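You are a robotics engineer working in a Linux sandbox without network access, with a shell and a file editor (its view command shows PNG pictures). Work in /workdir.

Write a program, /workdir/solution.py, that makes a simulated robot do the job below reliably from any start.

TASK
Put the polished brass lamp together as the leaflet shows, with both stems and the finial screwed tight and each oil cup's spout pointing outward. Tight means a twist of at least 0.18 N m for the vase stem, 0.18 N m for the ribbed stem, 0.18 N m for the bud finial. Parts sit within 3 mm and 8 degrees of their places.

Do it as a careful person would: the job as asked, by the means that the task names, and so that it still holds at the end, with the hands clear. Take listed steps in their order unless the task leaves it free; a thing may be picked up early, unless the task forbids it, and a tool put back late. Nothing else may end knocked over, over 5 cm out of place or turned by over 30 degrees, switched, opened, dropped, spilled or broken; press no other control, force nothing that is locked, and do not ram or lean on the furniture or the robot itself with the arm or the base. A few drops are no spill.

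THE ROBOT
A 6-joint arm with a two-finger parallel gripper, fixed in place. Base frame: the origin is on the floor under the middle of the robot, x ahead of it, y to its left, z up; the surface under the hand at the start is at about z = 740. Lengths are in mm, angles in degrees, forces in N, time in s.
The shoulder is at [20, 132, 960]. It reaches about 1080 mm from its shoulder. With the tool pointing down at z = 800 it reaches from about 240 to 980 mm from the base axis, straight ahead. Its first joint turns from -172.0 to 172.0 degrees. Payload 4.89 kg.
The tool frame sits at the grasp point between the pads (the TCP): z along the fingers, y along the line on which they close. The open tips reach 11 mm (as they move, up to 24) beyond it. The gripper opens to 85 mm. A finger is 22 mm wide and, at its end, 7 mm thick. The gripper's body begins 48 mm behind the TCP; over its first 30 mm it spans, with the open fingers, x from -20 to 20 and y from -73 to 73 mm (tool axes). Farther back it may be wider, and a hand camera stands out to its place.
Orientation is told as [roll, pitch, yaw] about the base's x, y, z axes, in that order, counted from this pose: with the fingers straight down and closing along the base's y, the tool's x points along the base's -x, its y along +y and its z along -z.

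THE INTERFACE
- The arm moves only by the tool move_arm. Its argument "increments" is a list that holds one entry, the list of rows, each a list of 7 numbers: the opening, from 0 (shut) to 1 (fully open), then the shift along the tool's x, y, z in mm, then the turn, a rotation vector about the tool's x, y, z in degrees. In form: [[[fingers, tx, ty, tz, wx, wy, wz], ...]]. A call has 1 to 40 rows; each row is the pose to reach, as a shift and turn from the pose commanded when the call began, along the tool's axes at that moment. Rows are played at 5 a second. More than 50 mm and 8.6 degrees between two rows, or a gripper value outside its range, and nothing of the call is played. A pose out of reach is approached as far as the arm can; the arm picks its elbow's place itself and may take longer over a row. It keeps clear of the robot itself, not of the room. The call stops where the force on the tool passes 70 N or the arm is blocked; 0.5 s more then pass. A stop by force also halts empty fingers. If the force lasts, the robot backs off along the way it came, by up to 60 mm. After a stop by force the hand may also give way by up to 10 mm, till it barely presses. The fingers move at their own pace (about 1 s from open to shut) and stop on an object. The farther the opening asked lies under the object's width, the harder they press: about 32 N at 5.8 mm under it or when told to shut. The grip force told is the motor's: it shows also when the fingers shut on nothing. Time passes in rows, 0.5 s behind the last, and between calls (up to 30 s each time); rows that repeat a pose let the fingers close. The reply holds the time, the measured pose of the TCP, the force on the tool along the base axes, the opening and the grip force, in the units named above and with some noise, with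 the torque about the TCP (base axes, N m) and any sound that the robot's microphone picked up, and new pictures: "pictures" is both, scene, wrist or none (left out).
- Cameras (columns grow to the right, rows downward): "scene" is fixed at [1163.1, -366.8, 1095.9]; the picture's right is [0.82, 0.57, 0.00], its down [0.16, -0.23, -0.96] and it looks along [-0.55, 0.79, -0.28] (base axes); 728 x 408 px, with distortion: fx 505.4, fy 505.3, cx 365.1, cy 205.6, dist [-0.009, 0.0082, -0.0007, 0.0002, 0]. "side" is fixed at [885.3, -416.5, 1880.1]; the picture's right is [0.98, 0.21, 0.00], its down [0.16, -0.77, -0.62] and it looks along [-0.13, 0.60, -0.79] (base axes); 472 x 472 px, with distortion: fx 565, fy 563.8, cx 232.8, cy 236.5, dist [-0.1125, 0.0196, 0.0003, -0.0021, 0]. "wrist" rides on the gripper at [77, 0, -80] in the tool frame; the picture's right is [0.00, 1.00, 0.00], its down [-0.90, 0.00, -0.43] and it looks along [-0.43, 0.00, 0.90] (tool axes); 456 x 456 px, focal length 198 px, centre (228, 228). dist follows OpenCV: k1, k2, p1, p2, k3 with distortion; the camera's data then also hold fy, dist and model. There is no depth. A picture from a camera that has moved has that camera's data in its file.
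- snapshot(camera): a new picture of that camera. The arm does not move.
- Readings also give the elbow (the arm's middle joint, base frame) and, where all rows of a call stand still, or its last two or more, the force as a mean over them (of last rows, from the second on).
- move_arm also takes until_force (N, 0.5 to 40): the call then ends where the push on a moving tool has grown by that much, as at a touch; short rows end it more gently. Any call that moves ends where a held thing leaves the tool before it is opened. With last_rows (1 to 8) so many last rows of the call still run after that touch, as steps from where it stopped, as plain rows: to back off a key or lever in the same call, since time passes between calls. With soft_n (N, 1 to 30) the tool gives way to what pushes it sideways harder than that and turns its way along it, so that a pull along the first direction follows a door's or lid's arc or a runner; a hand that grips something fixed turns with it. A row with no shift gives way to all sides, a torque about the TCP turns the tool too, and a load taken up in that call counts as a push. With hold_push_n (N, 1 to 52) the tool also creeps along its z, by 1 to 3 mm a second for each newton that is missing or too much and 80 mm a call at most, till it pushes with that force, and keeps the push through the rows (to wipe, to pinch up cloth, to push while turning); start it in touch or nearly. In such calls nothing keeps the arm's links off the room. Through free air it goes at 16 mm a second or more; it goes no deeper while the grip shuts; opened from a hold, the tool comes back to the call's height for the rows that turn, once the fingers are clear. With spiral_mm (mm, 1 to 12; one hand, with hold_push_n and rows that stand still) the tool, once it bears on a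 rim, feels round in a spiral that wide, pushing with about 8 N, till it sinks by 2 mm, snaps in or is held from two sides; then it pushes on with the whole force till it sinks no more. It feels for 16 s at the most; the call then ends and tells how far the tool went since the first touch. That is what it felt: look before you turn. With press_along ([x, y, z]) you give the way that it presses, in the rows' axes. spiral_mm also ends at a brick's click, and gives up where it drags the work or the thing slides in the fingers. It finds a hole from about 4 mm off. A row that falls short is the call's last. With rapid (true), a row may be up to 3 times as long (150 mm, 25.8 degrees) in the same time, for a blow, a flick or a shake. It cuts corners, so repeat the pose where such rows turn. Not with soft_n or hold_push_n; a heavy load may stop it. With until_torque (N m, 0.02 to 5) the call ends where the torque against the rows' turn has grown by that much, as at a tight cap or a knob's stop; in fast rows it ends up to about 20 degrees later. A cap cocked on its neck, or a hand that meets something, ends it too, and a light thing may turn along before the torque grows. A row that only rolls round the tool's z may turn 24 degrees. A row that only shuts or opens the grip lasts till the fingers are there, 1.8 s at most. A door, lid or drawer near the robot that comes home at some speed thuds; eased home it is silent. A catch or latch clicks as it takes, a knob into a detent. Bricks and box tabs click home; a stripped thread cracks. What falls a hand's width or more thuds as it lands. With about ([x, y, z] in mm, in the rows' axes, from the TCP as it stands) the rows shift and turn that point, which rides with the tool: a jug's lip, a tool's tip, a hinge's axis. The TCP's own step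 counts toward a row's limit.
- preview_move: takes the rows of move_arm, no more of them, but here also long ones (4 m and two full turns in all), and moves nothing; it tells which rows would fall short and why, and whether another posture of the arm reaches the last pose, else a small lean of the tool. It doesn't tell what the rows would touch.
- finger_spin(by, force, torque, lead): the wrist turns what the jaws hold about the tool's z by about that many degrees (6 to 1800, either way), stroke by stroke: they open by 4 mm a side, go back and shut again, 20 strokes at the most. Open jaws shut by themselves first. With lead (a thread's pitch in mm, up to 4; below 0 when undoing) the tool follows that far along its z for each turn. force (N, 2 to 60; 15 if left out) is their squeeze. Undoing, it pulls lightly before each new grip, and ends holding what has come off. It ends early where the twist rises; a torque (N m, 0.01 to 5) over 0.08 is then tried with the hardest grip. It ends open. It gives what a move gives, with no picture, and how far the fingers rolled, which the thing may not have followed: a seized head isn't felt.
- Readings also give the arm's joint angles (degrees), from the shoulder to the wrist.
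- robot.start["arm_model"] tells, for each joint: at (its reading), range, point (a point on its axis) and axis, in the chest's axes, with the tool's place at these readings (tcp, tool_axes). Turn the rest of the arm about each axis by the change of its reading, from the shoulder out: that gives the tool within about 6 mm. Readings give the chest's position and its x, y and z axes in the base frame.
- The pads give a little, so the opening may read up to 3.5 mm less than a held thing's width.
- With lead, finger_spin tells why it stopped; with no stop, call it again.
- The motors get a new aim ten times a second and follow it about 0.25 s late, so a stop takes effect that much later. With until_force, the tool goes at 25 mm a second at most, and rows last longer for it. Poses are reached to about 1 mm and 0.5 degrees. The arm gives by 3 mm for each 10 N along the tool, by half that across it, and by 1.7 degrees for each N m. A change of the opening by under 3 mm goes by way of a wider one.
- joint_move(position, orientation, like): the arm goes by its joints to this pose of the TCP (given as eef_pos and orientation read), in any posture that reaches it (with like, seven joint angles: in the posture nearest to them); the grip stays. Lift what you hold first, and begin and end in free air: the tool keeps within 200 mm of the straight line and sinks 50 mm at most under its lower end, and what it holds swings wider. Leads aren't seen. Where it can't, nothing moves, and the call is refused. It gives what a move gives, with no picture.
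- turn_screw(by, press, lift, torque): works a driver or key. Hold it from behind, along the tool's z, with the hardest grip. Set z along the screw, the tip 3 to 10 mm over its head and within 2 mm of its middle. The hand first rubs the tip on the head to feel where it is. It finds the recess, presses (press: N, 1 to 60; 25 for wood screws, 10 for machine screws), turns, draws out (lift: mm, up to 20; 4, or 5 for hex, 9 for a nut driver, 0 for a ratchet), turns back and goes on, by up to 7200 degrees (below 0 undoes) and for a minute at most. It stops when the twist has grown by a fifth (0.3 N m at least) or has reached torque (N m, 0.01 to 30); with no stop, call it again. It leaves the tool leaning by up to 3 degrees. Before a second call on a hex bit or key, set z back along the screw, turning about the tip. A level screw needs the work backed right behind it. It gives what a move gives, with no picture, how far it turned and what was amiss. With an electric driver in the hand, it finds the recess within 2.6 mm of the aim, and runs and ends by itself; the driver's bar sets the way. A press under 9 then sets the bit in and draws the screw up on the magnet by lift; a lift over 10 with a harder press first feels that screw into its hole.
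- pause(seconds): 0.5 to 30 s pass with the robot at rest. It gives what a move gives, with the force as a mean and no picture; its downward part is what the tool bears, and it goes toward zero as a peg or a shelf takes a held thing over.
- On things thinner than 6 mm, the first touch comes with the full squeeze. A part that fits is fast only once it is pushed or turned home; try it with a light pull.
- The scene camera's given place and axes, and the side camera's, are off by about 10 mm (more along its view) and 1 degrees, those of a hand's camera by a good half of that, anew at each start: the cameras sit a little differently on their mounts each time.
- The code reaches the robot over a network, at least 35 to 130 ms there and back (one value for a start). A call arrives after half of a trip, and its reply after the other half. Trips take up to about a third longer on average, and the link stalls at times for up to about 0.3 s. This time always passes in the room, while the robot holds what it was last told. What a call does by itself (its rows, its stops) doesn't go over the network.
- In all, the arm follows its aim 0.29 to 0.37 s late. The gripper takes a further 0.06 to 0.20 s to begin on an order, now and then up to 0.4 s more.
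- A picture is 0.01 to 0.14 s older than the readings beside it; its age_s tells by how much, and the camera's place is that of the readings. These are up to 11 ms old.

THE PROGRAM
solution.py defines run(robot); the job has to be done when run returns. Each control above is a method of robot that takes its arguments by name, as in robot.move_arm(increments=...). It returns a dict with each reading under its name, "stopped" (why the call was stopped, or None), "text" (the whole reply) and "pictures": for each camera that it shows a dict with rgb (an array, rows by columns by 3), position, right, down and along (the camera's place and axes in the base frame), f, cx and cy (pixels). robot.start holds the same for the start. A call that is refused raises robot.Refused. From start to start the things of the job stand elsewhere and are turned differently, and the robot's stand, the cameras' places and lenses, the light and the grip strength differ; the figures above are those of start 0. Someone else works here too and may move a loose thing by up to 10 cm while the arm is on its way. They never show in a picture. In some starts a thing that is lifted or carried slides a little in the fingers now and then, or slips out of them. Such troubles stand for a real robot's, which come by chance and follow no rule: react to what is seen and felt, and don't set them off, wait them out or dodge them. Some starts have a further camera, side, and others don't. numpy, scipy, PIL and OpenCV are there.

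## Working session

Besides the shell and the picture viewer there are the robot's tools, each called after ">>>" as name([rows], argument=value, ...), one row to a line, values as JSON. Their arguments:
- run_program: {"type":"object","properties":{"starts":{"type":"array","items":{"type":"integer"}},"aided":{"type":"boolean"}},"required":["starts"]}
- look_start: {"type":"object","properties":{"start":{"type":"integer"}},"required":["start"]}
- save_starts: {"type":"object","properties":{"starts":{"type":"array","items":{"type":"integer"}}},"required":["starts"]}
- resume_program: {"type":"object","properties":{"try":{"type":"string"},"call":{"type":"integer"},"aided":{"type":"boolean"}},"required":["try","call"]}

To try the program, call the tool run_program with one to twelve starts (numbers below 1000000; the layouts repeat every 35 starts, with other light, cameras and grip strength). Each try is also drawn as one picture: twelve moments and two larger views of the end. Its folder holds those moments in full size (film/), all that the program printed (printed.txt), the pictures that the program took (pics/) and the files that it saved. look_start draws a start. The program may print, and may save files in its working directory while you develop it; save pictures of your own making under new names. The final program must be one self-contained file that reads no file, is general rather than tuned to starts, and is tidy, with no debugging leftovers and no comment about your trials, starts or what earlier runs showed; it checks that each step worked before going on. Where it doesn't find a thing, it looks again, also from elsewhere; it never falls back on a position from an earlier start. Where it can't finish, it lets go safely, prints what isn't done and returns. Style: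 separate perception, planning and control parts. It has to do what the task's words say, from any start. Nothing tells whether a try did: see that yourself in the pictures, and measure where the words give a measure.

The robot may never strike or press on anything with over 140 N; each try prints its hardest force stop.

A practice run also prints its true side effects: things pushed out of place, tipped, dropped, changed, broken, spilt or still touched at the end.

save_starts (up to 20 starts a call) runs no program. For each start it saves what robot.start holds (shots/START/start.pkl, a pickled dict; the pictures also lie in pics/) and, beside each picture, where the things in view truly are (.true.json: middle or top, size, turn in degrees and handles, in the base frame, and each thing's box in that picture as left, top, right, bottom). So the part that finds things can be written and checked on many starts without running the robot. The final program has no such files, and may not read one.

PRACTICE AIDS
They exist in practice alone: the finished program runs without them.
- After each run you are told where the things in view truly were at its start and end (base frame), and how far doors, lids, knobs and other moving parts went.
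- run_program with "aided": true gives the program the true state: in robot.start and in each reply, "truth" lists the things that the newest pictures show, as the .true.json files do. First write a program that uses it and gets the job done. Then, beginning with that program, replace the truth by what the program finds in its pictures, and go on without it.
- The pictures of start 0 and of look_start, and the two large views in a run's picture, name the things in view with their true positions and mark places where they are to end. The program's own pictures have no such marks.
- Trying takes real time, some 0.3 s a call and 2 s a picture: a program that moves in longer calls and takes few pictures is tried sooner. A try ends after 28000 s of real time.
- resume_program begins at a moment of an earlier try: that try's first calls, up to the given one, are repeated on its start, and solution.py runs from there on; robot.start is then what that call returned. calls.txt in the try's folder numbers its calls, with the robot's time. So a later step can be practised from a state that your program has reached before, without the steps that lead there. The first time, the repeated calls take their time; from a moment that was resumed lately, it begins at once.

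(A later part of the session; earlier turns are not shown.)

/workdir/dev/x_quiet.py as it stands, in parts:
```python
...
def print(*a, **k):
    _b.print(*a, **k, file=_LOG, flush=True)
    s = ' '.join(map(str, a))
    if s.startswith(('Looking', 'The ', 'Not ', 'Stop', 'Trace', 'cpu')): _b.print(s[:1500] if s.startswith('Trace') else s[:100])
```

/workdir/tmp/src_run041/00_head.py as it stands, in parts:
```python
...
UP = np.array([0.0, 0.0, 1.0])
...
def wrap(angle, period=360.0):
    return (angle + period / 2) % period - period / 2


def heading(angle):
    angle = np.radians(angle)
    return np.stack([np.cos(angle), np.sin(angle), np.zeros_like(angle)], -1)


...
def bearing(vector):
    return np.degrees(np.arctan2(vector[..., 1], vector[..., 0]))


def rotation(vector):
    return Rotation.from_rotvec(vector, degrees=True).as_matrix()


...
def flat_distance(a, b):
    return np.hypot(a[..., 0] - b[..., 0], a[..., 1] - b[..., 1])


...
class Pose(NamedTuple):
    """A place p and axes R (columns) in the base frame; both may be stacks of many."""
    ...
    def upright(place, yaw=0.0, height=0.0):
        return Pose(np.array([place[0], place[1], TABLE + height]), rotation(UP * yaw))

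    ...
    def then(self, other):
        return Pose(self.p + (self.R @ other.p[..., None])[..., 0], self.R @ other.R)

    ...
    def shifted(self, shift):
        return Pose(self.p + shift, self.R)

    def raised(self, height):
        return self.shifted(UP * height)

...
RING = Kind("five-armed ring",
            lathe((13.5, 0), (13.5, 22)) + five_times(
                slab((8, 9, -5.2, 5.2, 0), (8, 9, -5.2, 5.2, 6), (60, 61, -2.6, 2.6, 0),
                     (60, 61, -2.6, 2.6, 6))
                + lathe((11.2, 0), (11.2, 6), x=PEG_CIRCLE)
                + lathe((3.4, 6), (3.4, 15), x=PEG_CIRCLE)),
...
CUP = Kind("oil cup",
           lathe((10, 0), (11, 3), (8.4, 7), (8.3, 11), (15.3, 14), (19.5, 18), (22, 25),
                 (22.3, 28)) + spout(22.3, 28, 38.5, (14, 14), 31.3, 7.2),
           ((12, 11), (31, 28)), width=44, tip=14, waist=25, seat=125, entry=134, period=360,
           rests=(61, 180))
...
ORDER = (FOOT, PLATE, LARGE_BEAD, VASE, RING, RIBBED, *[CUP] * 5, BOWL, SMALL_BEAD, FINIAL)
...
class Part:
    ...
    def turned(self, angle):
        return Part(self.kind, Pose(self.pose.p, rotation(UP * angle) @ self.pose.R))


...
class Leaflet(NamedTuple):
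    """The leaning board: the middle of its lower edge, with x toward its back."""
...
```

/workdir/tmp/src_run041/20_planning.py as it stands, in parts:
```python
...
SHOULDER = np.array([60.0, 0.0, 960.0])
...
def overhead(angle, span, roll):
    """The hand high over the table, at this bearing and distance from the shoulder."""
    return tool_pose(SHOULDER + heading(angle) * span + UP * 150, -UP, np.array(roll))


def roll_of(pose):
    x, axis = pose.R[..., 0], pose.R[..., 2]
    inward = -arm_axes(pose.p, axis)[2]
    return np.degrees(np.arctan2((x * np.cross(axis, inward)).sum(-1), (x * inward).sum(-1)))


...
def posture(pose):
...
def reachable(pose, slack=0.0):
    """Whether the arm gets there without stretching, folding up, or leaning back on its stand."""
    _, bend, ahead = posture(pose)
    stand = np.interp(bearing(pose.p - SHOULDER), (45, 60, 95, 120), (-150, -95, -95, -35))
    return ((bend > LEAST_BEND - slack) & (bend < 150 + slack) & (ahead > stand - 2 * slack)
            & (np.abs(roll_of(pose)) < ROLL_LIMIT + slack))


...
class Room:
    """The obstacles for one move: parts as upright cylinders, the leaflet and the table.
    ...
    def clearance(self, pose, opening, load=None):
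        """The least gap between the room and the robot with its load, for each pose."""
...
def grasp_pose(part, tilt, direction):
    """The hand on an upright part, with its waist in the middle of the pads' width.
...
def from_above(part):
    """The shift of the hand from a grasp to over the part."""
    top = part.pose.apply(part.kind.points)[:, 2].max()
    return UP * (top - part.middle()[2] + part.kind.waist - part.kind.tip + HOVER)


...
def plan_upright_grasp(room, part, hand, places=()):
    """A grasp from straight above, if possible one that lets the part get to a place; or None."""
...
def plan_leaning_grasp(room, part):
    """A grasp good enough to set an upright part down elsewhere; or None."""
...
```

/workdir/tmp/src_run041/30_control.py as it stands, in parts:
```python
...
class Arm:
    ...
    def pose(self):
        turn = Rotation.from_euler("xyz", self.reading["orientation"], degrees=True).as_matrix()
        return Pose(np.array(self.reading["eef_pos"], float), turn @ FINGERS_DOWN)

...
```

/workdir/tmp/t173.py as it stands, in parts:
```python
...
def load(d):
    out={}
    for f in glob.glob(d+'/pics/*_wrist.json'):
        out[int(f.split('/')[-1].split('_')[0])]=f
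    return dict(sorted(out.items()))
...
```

View /workdir/tmp/w205.png

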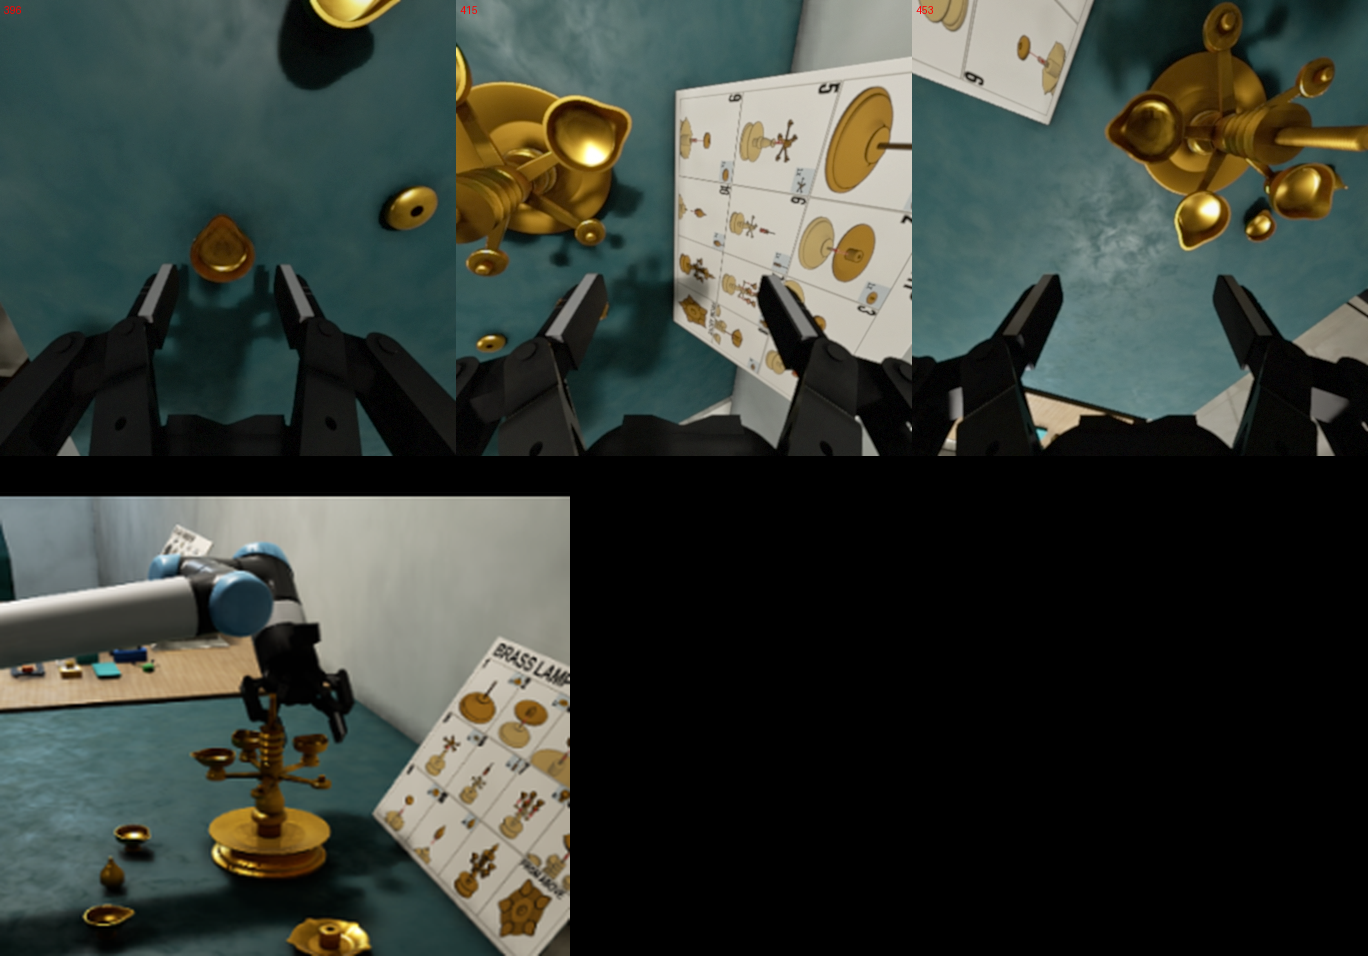

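```bash
cd /workdir && cat > tmp/t205.py <<'E'
exec(open('/workdir/dev/lib.py').read())
W=pickle.load(open('tmp/worlds.pkl','rb')); w=W[30]; leaf=Leaflet(Pose(*w['leaflet']))
site=np.array([639.,598,740]); ry=-54-90
lamp=[Part(k,Pose.upright(site,ry if k is RING else 0,k.seat)) for k in ORDER[:6]]
for yaw in (-144,-216): lamp.append(Part(CUP,Pose.upright(site+heading(np.array(float(yaw)))*66,yaw,CUP.seat)))
cup=Part(CUP,Pose.upright(site+heading(np.array(72.))*66,72,CUP.seat)); print(flat_distance(cup.pose.p,SHOULDER))
room=Room(lamp,leaf); hand=overhead(40,700,0)
for err in (-36,-18,-10,0,10,18,25,36):
    st=cup.turned(err)
    poses=grasp_pose(st,0,st.pose.yaw+np.arange(-24.,25,8))
    print(err,'reach',reachable(poses).astype(int),reachable(poses.shifted(from_above(st)).raised(25),3).astype(int),'bend',posture(poses).bend,'roll',roll_of(poses).round(),'gap',room.clearance(poses,57).round())
    room.misses=[]
    for _ in range(2):
        g=plan_upright_grasp(room,st,hand) or plan_leaning_grasp(room,st)
        if not g: print('   none'); break
        after=Pose(cup.pose.p,rotation(UP*-err)).then(g.pose.shifted(-cup.pose.p))
        print('   lean',round(180-float(g.pose.tilt)),'dir vs spout',round(float(wrap(bearing(g.pose.R[:,0])-st.pose.yaw))),'gap',round(g.gap,1),g.approach,'after: gap',room.clearance(after,57).round(1),'reach',reachable(after),'bend',posture(after).bend.round())
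        room.misses.append(g.pose)
E
python tmp/t205.py; python - <<'E'
import json,numpy as np,glob
print(open('/workdir/runs/042_start205/pics/453_wrist.json').read())
E
```

```text
892.1273160353082
-36 reach [1 1 0 0 0 1 1] [0 0 0 0 0 0 0] bend [21.14 21.14 21.14 21.14 21.14 21.14 21.14] roll [-153. -161. -169. -177.  175.  167.  159.] gap [3. 7. 7. 7. 7. 7. 7.]
   lean 49 dir vs spout -56 gap 6.7 [ 0.  0. 28.] after: gap -15.5 reach True bend 74.0
   lean 28 dir vs spout -64 gap 6.2 [ 0.  0. 28.] after: gap -15.4 reach True bend 59.0
-18 reach [0 0 0 1 1 1 1] [0 0 0 0 0 0 0] bend [21.14 21.14 21.14 21.14 21.14 21.14 21.14] roll [-171. -179.  173.  165.  157.  149.  141.] gap [7. 7. 7. 7. 7. 7. 7.]
   lean 49 dir vs spout -74 gap 6.7 [ 0.  0. 28.] after: gap -7.1 reach True bend 64.0
   lean 28 dir vs spout -82 gap 6.2 [ 0.  0. 28.] after: gap -4.7 reach True bend 51.0
-10 reach [0 0 1 1 1 1 1] [0 0 0 0 0 0 0] bend [21.14 21.14 21.14 21.14 21.14 21.14 21.14] roll [-179.  173.  165.  157.  149.  141.  133.] gap [7. 7. 7. 7. 7. 7. 7.]
   lean 28 dir vs spout -102 gap 7.9 [ 0.  0. 28.] after: gap 7.7 reach True bend 35.0
   lean 49 dir vs spout -82 gap 6.7 [ 0.  0. 28.] after: gap -1.5 reach True bend 59.0
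0 reach [0 1 1 1 1 1 1] [0 0 0 0 0 0 0] bend [21.14 21.14 21.14 21.14 21.14 21.14 21.14] roll [171. 163. 155. 147. 139. 131. 123.] gap [7. 7. 7. 7. 7. 7. 7.]
   lean 28 dir vs spout -112 gap 7.9 [ 0.  0. 28.] after: gap 7.9 reach True bend 23.0
   lean 49 dir vs spout -112 gap 4.5 [ 0.  0. 28.] after: gap 4.5 reach True bend 22.0
10 reach [1 1 1 1 1 1 1] [0 0 0 0 0 0 0] bend [21.14 21.14 21.14 21.14 21.14 21.14 21.14] roll [161. 153. 145. 137. 129. 121. 113.] gap [7. 7. 7. 7. 7. 7. 7.]
   lean 28 dir vs spout -122 gap 7.9 [ 0.  0. 28.] after: gap 7.9 reach False bend 0.0
   lean 49 dir vs spout -122 gap 4.5 [ 0.  0. 28.] after: gap 4.6 reach False bend 0.0
18 reach [1 1 1 1 1 1 1] [0 0 0 0 0 0 0] bend [21.14 21.14 21.14 21.14 21.14 21.14 21.14] roll [153. 145. 137. 129. 121. 113. 105.] gap [7. 7. 7. 7. 7. 7. 7.]
   lean 28 dir vs spout -130 gap 7.9 [ 0.  0. 28.] after: gap 7.9 reach False bend 0.0
   lean 49 dir vs spout -130 gap 4.5 [ 0.  0. 28.] after: gap 5.7 reach False bend 0.0
25 reach [1 1 1 1 1 1 1] [0 0 0 0 0 0 0] bend [21.14 21.14 21.14 21.14 21.14 21.14 21.14] roll [146. 138. 130. 122. 114. 106.  98.] gap [7. 7. 7. 7. 7. 7. 7.]
   lean 28 dir vs spout -137 gap 7.9 [ 0.  0. 28.] after: gap 7.9 reach False bend 0.0
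   lean 49 dir vs spout -137 gap 4.5 [ 0.  0. 28.] after: gap 7.4 reach False bend 0.0
36 reach [1 1 1 1 1 1 1] [0 0 0 0 0 0 0] bend [21.14 21.14 21.14 21.14 21.14 21.14 21.14] roll [135. 127. 119. 111. 103.  95.  87.] gap [7. 7. 7. 7. 7. 7. 3.]
   lean 20 dir vs spout -144 gap 7.3 [ 0.  0. 28.] after: gap 7.8 reach False bend 0.0
   lean 44 dir vs spout -144 gap 6.4 [ 0.  0. 28.] after: gap 7.6 reach False bend 0.0
{"position": [659.4, 669.1, 1046.2], "right": [-0.2763, -0.9611, 0.0003], "down": [-0.869, 0.2498, 0.4271], "along": [-0.4105, 0.1178, -0.9042], "f": 198.5, "cx": 228.0, "cy": 228.0, "age_s": 0.019}
```

```bash
cd /workdir && cat > tmp/t_reach.py <<'E'
exec(open('/workdir/dev/lib.py').read())
for s in (875,880,885,890,896,901):
    cup=Part(CUP,Pose.upright(SHOULDER+heading(np.array(45.))*s,45,CUP.seat)); g=grasp_pose(cup,0,np.array(45.))
    print(s,[round(float(posture(g.raised(h)).bend)) for h in (0,12,23,28,40,53)])
# leaning grasps on far cups: how far off the spout's line?
rng=np.random.default_rng(0)
for s in (930,980,1010,1030,1050,1065):
    r=[]
    for yaw in range(0,180,15):
        cup=Part(CUP,Pose.upright(SHOULDER+heading(np.array(15.))*s,yaw)); g=plan_leaning_grasp(Room([],None),cup)
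        r.append(g and abs(round(float(wrap(bearing(g.pose.R[:,0])-yaw,180)))))
    print(s,r)
E
python tmp/t_reach.py
```

```text
875 [32, 30, 28, 28, 26, 23]
880 [29, 27, 26, 25, 22, 20]
885 [26, 24, 22, 21, 19, 15]
890 [23, 21, 18, 17, 14, 8]
896 [18, 15, 12, 10, 1, 0]
901 [13, 9, 0, 0, 0, 0]
930 [20, 5, 10, 25, 32, 35, 34, 33, 12, 3, 18, 35]
980 [20, 5, 10, 25, 32, 35, 34, 33, 32, 33, 22, 35]
1010 [20, 5, 10, 25, 32, 35, 34, 37, 36, 33, 22, 35]
1030 [20, 5, 10, 25, 32, 35, 34, 45, 40, 33, 22, 35]
1050 [24, 9, 6, 21, 32, 35, 42, 57, 48, 37, 22, 7]
1065 [24, 9, 6, 21, 32, 39, 54, 69, 84, 69, 54, 39]
```

```bash
cd /workdir && ls && wc -l src/* && cat build.sh && diff -r src tmp/src_run041 && echo same && cat src/00_head*
```

```text
build.sh
dev
pics
runs
shots
solution.py
src
start0
tmp
tools
  304 src/00_head.py
  398 src/10_perception.py
  575 src/20_planning.py
  116 src/30_control.py
  600 src/40_job.py
 1993 total
#!/bin/bash
# build.sh [dev [extra file]]
cd /workdir
python - "$@" <<'PY'
import sys,glob
s='\n\n\n'.join(open(f).read().strip('\n') for f in sorted(glob.glob('src/*.py')))+'\n'
if len(sys.argv)>1:
    s+=open('dev/debug.py').read()
    for f in sys.argv[2:]: s+=open(f).read()
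open('solution.py','w').write(s)
compile(s,'solution.py','exec')
PY
same
"""Puts the brass lamp together as its leaflet shows.

Order of the leaflet: foot, drip plate, large bead, vase stem, five-armed ring, ribbed stem,
five oil cups, lipped bowl, small bead, bud finial.

The file has five parts: shapes, perception, planning, control, and the job itself.
Lengths are in mm, angles in degrees, forces in N and torques in N m.
"""
import re
from dataclasses import dataclass
from functools import cached_property, partial
from typing import NamedTuple

import cv2
import numpy as np
from scipy import ndimage, sparse
from scipy.sparse.csgraph import dijkstra
from scipy.spatial import cKDTree
from scipy.spatial.transform import Rotation

TABLE = 740.0
UP = np.array([0.0, 0.0, 1.0])


class Setback(Exception):
    """A step did not work; the job looks again and repeats it."""


# ======================================================================================
# Shapes
# ======================================================================================

def wrap(angle, period=360.0):
    return (angle + period / 2) % period - period / 2


def heading(angle):
    angle = np.radians(angle)
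    return np.stack([np.cos(angle), np.sin(angle), np.zeros_like(angle)], -1)


def inclined(direction, angle):
    """Unit vectors that lean from straight up by angle, toward the bearing direction."""
    angle = np.radians(angle)[..., None]
    return heading(direction) * np.sin(angle) + UP * np.cos(angle)


def bearing(vector):
    return np.degrees(np.arctan2(vector[..., 1], vector[..., 0]))


def rotation(vector):
    return Rotation.from_rotvec(vector, degrees=True).as_matrix()


def unit(vector):
    return vector / np.linalg.norm(vector, axis=-1, keepdims=True)


def flat_distance(a, b):
    return np.hypot(a[..., 0] - b[..., 0], a[..., 1] - b[..., 1])


def combinations(*choices):
    """Every combination of the choices, as one flat array for each."""
    return [grid.ravel() for grid in np.meshgrid(*choices, indexing="ij")]


class Pose(NamedTuple):
    """A place p and axes R (columns) in the base frame; both may be stacks of many."""
    p: np.ndarray
    R: np.ndarray

    @staticmethod
    def upright(place, yaw=0.0, height=0.0):
        return Pose(np.array([place[0], place[1], TABLE + height]), rotation(UP * yaw))

    @property
    def yaw(self):
        return bearing(self.R[..., 0])

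    @property
    def tilt(self):
        return np.degrees(np.arccos(np.clip(self.R[..., 2, 2], -1, 1)))

    def apply(self, points):
        return self.p[..., None, :] + points @ np.swapaxes(self.R, -1, -2)

    def then(self, other):
        return Pose(self.p + (self.R @ other.p[..., None])[..., 0], self.R @ other.R)

    def inverse(self):
        return Pose(-self.p @ self.R, self.R.T)

    def shifted(self, shift):
        return Pose(self.p + shift, self.R)

    def raised(self, height):
        return self.shifted(UP * height)

    def at(self, index):
        return Pose(self.p[index], self.R[index])


def stacked(poses):
    return Pose(np.array([pose.p for pose in poses]), np.array([pose.R for pose in poses]))


def circle(radius, z, x=0.0):
    count = 96 if radius > 45 else 40 if radius > 5 else 20
    return heading(np.arange(count) * 360.0 / count) * radius + [x, 0.0, z]


def lathe(*profile, x=0.0):
    """The convex pieces of a turned body with this (radius, height) profile."""
    return [np.r_[circle(*low, x), circle(*high, x)] for low, high in zip(profile, profile[1:])]


def rod(bottom, top):
    return lathe((3.35, bottom), (3.35, top - 0.6), (2.8, top))


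def spout(rim, height, half_angle, root, tip, tip_radius):
    """A lip drawn out of a bowl's rim along +x; root is (radius, height) of its lowest point."""
    edge = np.r_[heading(np.array([-half_angle, half_angle])) * rim,
                 heading(np.linspace(-55, 55, 9)) * tip_radius + [tip - tip_radius, 0, 0]]
    return [np.r_[edge + UP * height, edge + UP * (height - 1), [[root[0], 0, root[1]]]]]


def five_times(pieces):
    return [piece @ rotation(UP * 72.0 * k).T for k in range(5) for piece in pieces]


def slab(*sections):
    """A convex piece through level rectangles, each given as (x0, x1, y0, y1, z)."""
    return [np.array([(x, y, z) for x0, x1, y0, y1, z in sections
                      for x in (x0, x1) for y in (y0, y1)], float)]


@dataclass(frozen=True, eq=False)
class Kind:
    """A kind of part. Its frame has the origin in the middle of its underside, z up."""
    name: str
    pieces: list        # convex point sets whose union is the part
    steps: tuple        # (radius, top) of a stack of cylinders that encloses it
    width: float        # its width between the pads
    tip: float          # the height of the fingertips in a grasp
    waist: float        # the height at which the pads bear on it
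    seat: float = 0.0   # the height of its underside in the finished lamp
    entry: float = 0.0  # the height of the rod's or peg's top that it is lowered onto
    period: float = 0.0  # the turn after which it looks the same; 0 for a round part
    rests: tuple = ()   # the tilts in which it may come to lie after a fall
    thread: float = 0.0  # the length by which it is screwed down

    @property
    def radius(self):
        return max(radius for radius, _ in self.steps)

    @property
    def height(self):
        return self.steps[-1][1]

    @cached_property
    def points(self):
        return np.concatenate(self.pieces)

    def cylinders(self, pose):
        """Upright cylinders (x, y, radius, bottom, top) that enclose it, for each of the poses."""
        radii, tops = np.array(self.steps, float).T
        half = np.diff(tops, prepend=0.0) / 2
        x, y, z = np.moveaxis(pose.apply(UP * (tops - half)[:, None]), -1, 0)
        lean = np.radians(pose.tilt)[..., None]
        rise = half * np.abs(np.cos(lean)) + radii * np.sin(lean)
        return np.stack([x, y, np.minimum(radii + half * np.sin(lean), np.hypot(radii, half)),
                         z - rise, z + rise], -1)


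PEG_CIRCLE = 66.0   # the radius at which the ring's pegs stand
CUP_FOOT = 22.0     # the width of a cup's foot
BOWL_TURN = 4.0     # of the bowl's lips from the ring's arms
PITCH = 1.25        # of the threads

FOOT = Kind("lamp foot",
            lathe((72, 0), (72, 5.3), (65, 8), (63.6, 12), (50, 18), (30, 24), (22, 28), (24, 30),
                  (24, 32)) + rod(32, 79),
            ((72, 12), (62, 20), (44, 26), (24, 32), (4, 79)), width=7, tip=35, waist=45)
PLATE = Kind("drip plate", lathe((40, 0), (75.2, 9.2)) + lathe((15, 0), (15, 21), (14, 22)),
             ((76, 10), (15, 22)), width=29.5, tip=7, waist=15, seat=32, entry=79)
LARGE_BEAD = Kind("large bead",
                  lathe((11, 0), (18.5, 2.5), (21.7, 5.3), (22.1, 7.5), (21.7, 9.7), (18.5, 12.8),
                        (11, 15)),
                  ((22, 15),), width=43, tip=2, waist=7.5, seat=54, entry=79, rests=(90,))
VASE = Kind("vase stem",
            lathe((11.5, 0), (17.5, 6), (18, 12), (17.3, 17), (9.7, 36), (9.9, 42.3), (15.7, 46),
                  (16, 50)) + rod(50, 82),
            ((18, 50), (4, 82)), width=36, tip=11.2, waist=12, seat=69, entry=79, rests=(93,),
            thread=5.0)
RING = Kind("five-armed ring",
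            lathe((13.5, 0), (13.5, 22)) + five_times(
                slab((8, 9, -5.2, 5.2, 0), (8, 9, -5.2, 5.2, 6), (60, 61, -2.6, 2.6, 0),
                     (60, 61, -2.6, 2.6, 6))
                + lathe((11.2, 0), (11.2, 6), x=PEG_CIRCLE)
                + lathe((3.4, 6), (3.4, 15), x=PEG_CIRCLE)),
            ((78, 15), (14, 22)), width=27, tip=8.5, waist=15, seat=119, entry=151, period=72)
RIBBED = Kind("ribbed stem",
              lathe((11, 0), (15, 5), (12, 9), (15, 15), (12, 19), (15, 25), (12, 30), (15, 35),
                    (12, 40), (15.2, 45)) + rod(45, 90),
              ((15, 45), (4, 90)), width=29, tip=21, waist=33, seat=141, entry=151, rests=(90,),
              thread=5.0)
CUP = Kind("oil cup",
           lathe((10, 0), (11, 3), (8.4, 7), (8.3, 11), (15.3, 14), (19.5, 18), (22, 25),
                 (22.3, 28)) + spout(22.3, 28, 38.5, (14, 14), 31.3, 7.2),
           ((12, 11), (31, 28)), width=44, tip=14, waist=25, seat=125, entry=134, period=360,
           rests=(61, 180))
BOWL = Kind("lipped bowl",
            lathe((22, 0), (32, 5), (40, 12), (40, 13.3)) + lathe((11, 0), (11, 24))
            + five_times(spout(40, 13.3, 11, (30, 6), 44.8, 2.7)),
            ((45, 14), (11, 24)), width=22, tip=9, waist=17, seat=186, entry=231, period=72)
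SMALL_BEAD = Kind("small bead",
                  lathe((8.5, 0), (13.3, 1.8), (15.6, 4.3), (15.9, 6), (15.6, 7.7), (13.3, 10.2),
                        (8.5, 12)),
                  ((16, 12),), width=31, tip=1.8, waist=6, seat=210, entry=231, rests=(90,))
FINIAL = Kind("bud finial",
              lathe((9, 0), (9, 3), (12.8, 9.5), (14.5, 16), (13.5, 21), (8.8, 29), (3.5, 37),
                    (1.2, 43.5)),
              ((15, 28), (9, 44)), width=28, tip=5, waist=16, seat=222, entry=231,
              rests=(72, 97, 119), thread=7.5)

ORDER = (FOOT, PLATE, LARGE_BEAD, VASE, RING, RIBBED, *[CUP] * 5, BOWL, SMALL_BEAD, FINIAL)


@dataclass(eq=False)
class Part:
    kind: Kind
    pose: Pose

    @staticmethod
    def resting(kind, place, axes):
        """The part on the table with these axes, its waist over place."""
        x, y, _ = place - axes[:, 2] * kind.waist
        return Part(kind, Pose(np.array([x, y, TABLE - (kind.points @ axes[2]).min()]), axes))

    @property
    def tipped(self):
        return self.pose.tilt > 25

    def pieces(self):
        return [self.pose.apply(piece) for piece in self.kind.pieces]

    def middle(self):
        return self.pose.p + self.pose.R[:, 2] * self.kind.waist

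    def distance_to(self, other):
        return flat_distance(self.middle(), other.middle())

    def turned(self, angle):
        return Part(self.kind, Pose(self.pose.p, rotation(UP * angle) @ self.pose.R))


def joined(parts):
    """The parts of the lamp as one part, in the frame of the first."""
    base = parts[0].pose
    pieces = [base.inverse().apply(piece) for part in parts for piece in part.pieces()]
    points = np.concatenate(pieces)
    steps = ((np.hypot(*points[:, :2].T).max(), points[:, 2].max()),)
    period = 72 if any(part.kind is RING for part in parts) else 0
    return Part(Kind("lamp", pieces, steps, FOOT.width, FOOT.tip, FOOT.waist, period=period), base)


class Leaflet(NamedTuple):
    """The leaning board: the middle of its lower edge, with x toward its back."""
    pose: Pose
    HALF_WIDTH, HEIGHT, LEAN = 218.0, 268.0, 30.0

    def corners(self, margin):
        side, back = self.HALF_WIDTH + margin, self.HEIGHT * np.tan(np.radians(self.LEAN))
        return self.pose.apply(np.array([(x, y, z) for y in (-side, side) for x, z in (
            (-margin / 2, 0), (back + 60, 0), (back, self.HEIGHT + margin))]))

    def distance(self, points):
        back, side, up = np.moveaxis((points - self.pose.p) @ self.pose.R, -1, 0)
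        lean = np.radians(self.LEAN)
        return np.maximum.reduce([up * np.sin(lean) - back * np.cos(lean),
                                  np.abs(side) - self.HALF_WIDTH, up - self.HEIGHT])


OPEN = 85.0


def tip_reach(opening):
    """How far the fingertips stand out beyond the TCP; they swing on links 57 mm long."""
    return np.sqrt(57.15 ** 2 - (opening / 2 - 4.93) ** 2) - 32.45


def hand_pieces(opening):
    """The convex pieces of the gripper that its camera sees, in the tool frame."""
    gap, tip = opening / 2, tip_reach(opening)
    knuckle = (-14, 14, gap - 1, gap + 26, tip - 38)
    finger = (slab((-11.5, 11.5, gap, gap + 9, tip), knuckle)
              + slab(knuckle, (-20, 20, 5, 76, -48)))
    return (finger + [piece * [1, -1, 1] for piece in finger]
            + slab((-20, 20, -76, 76, -48), (-20, 30, -76, 76, -78)))
```

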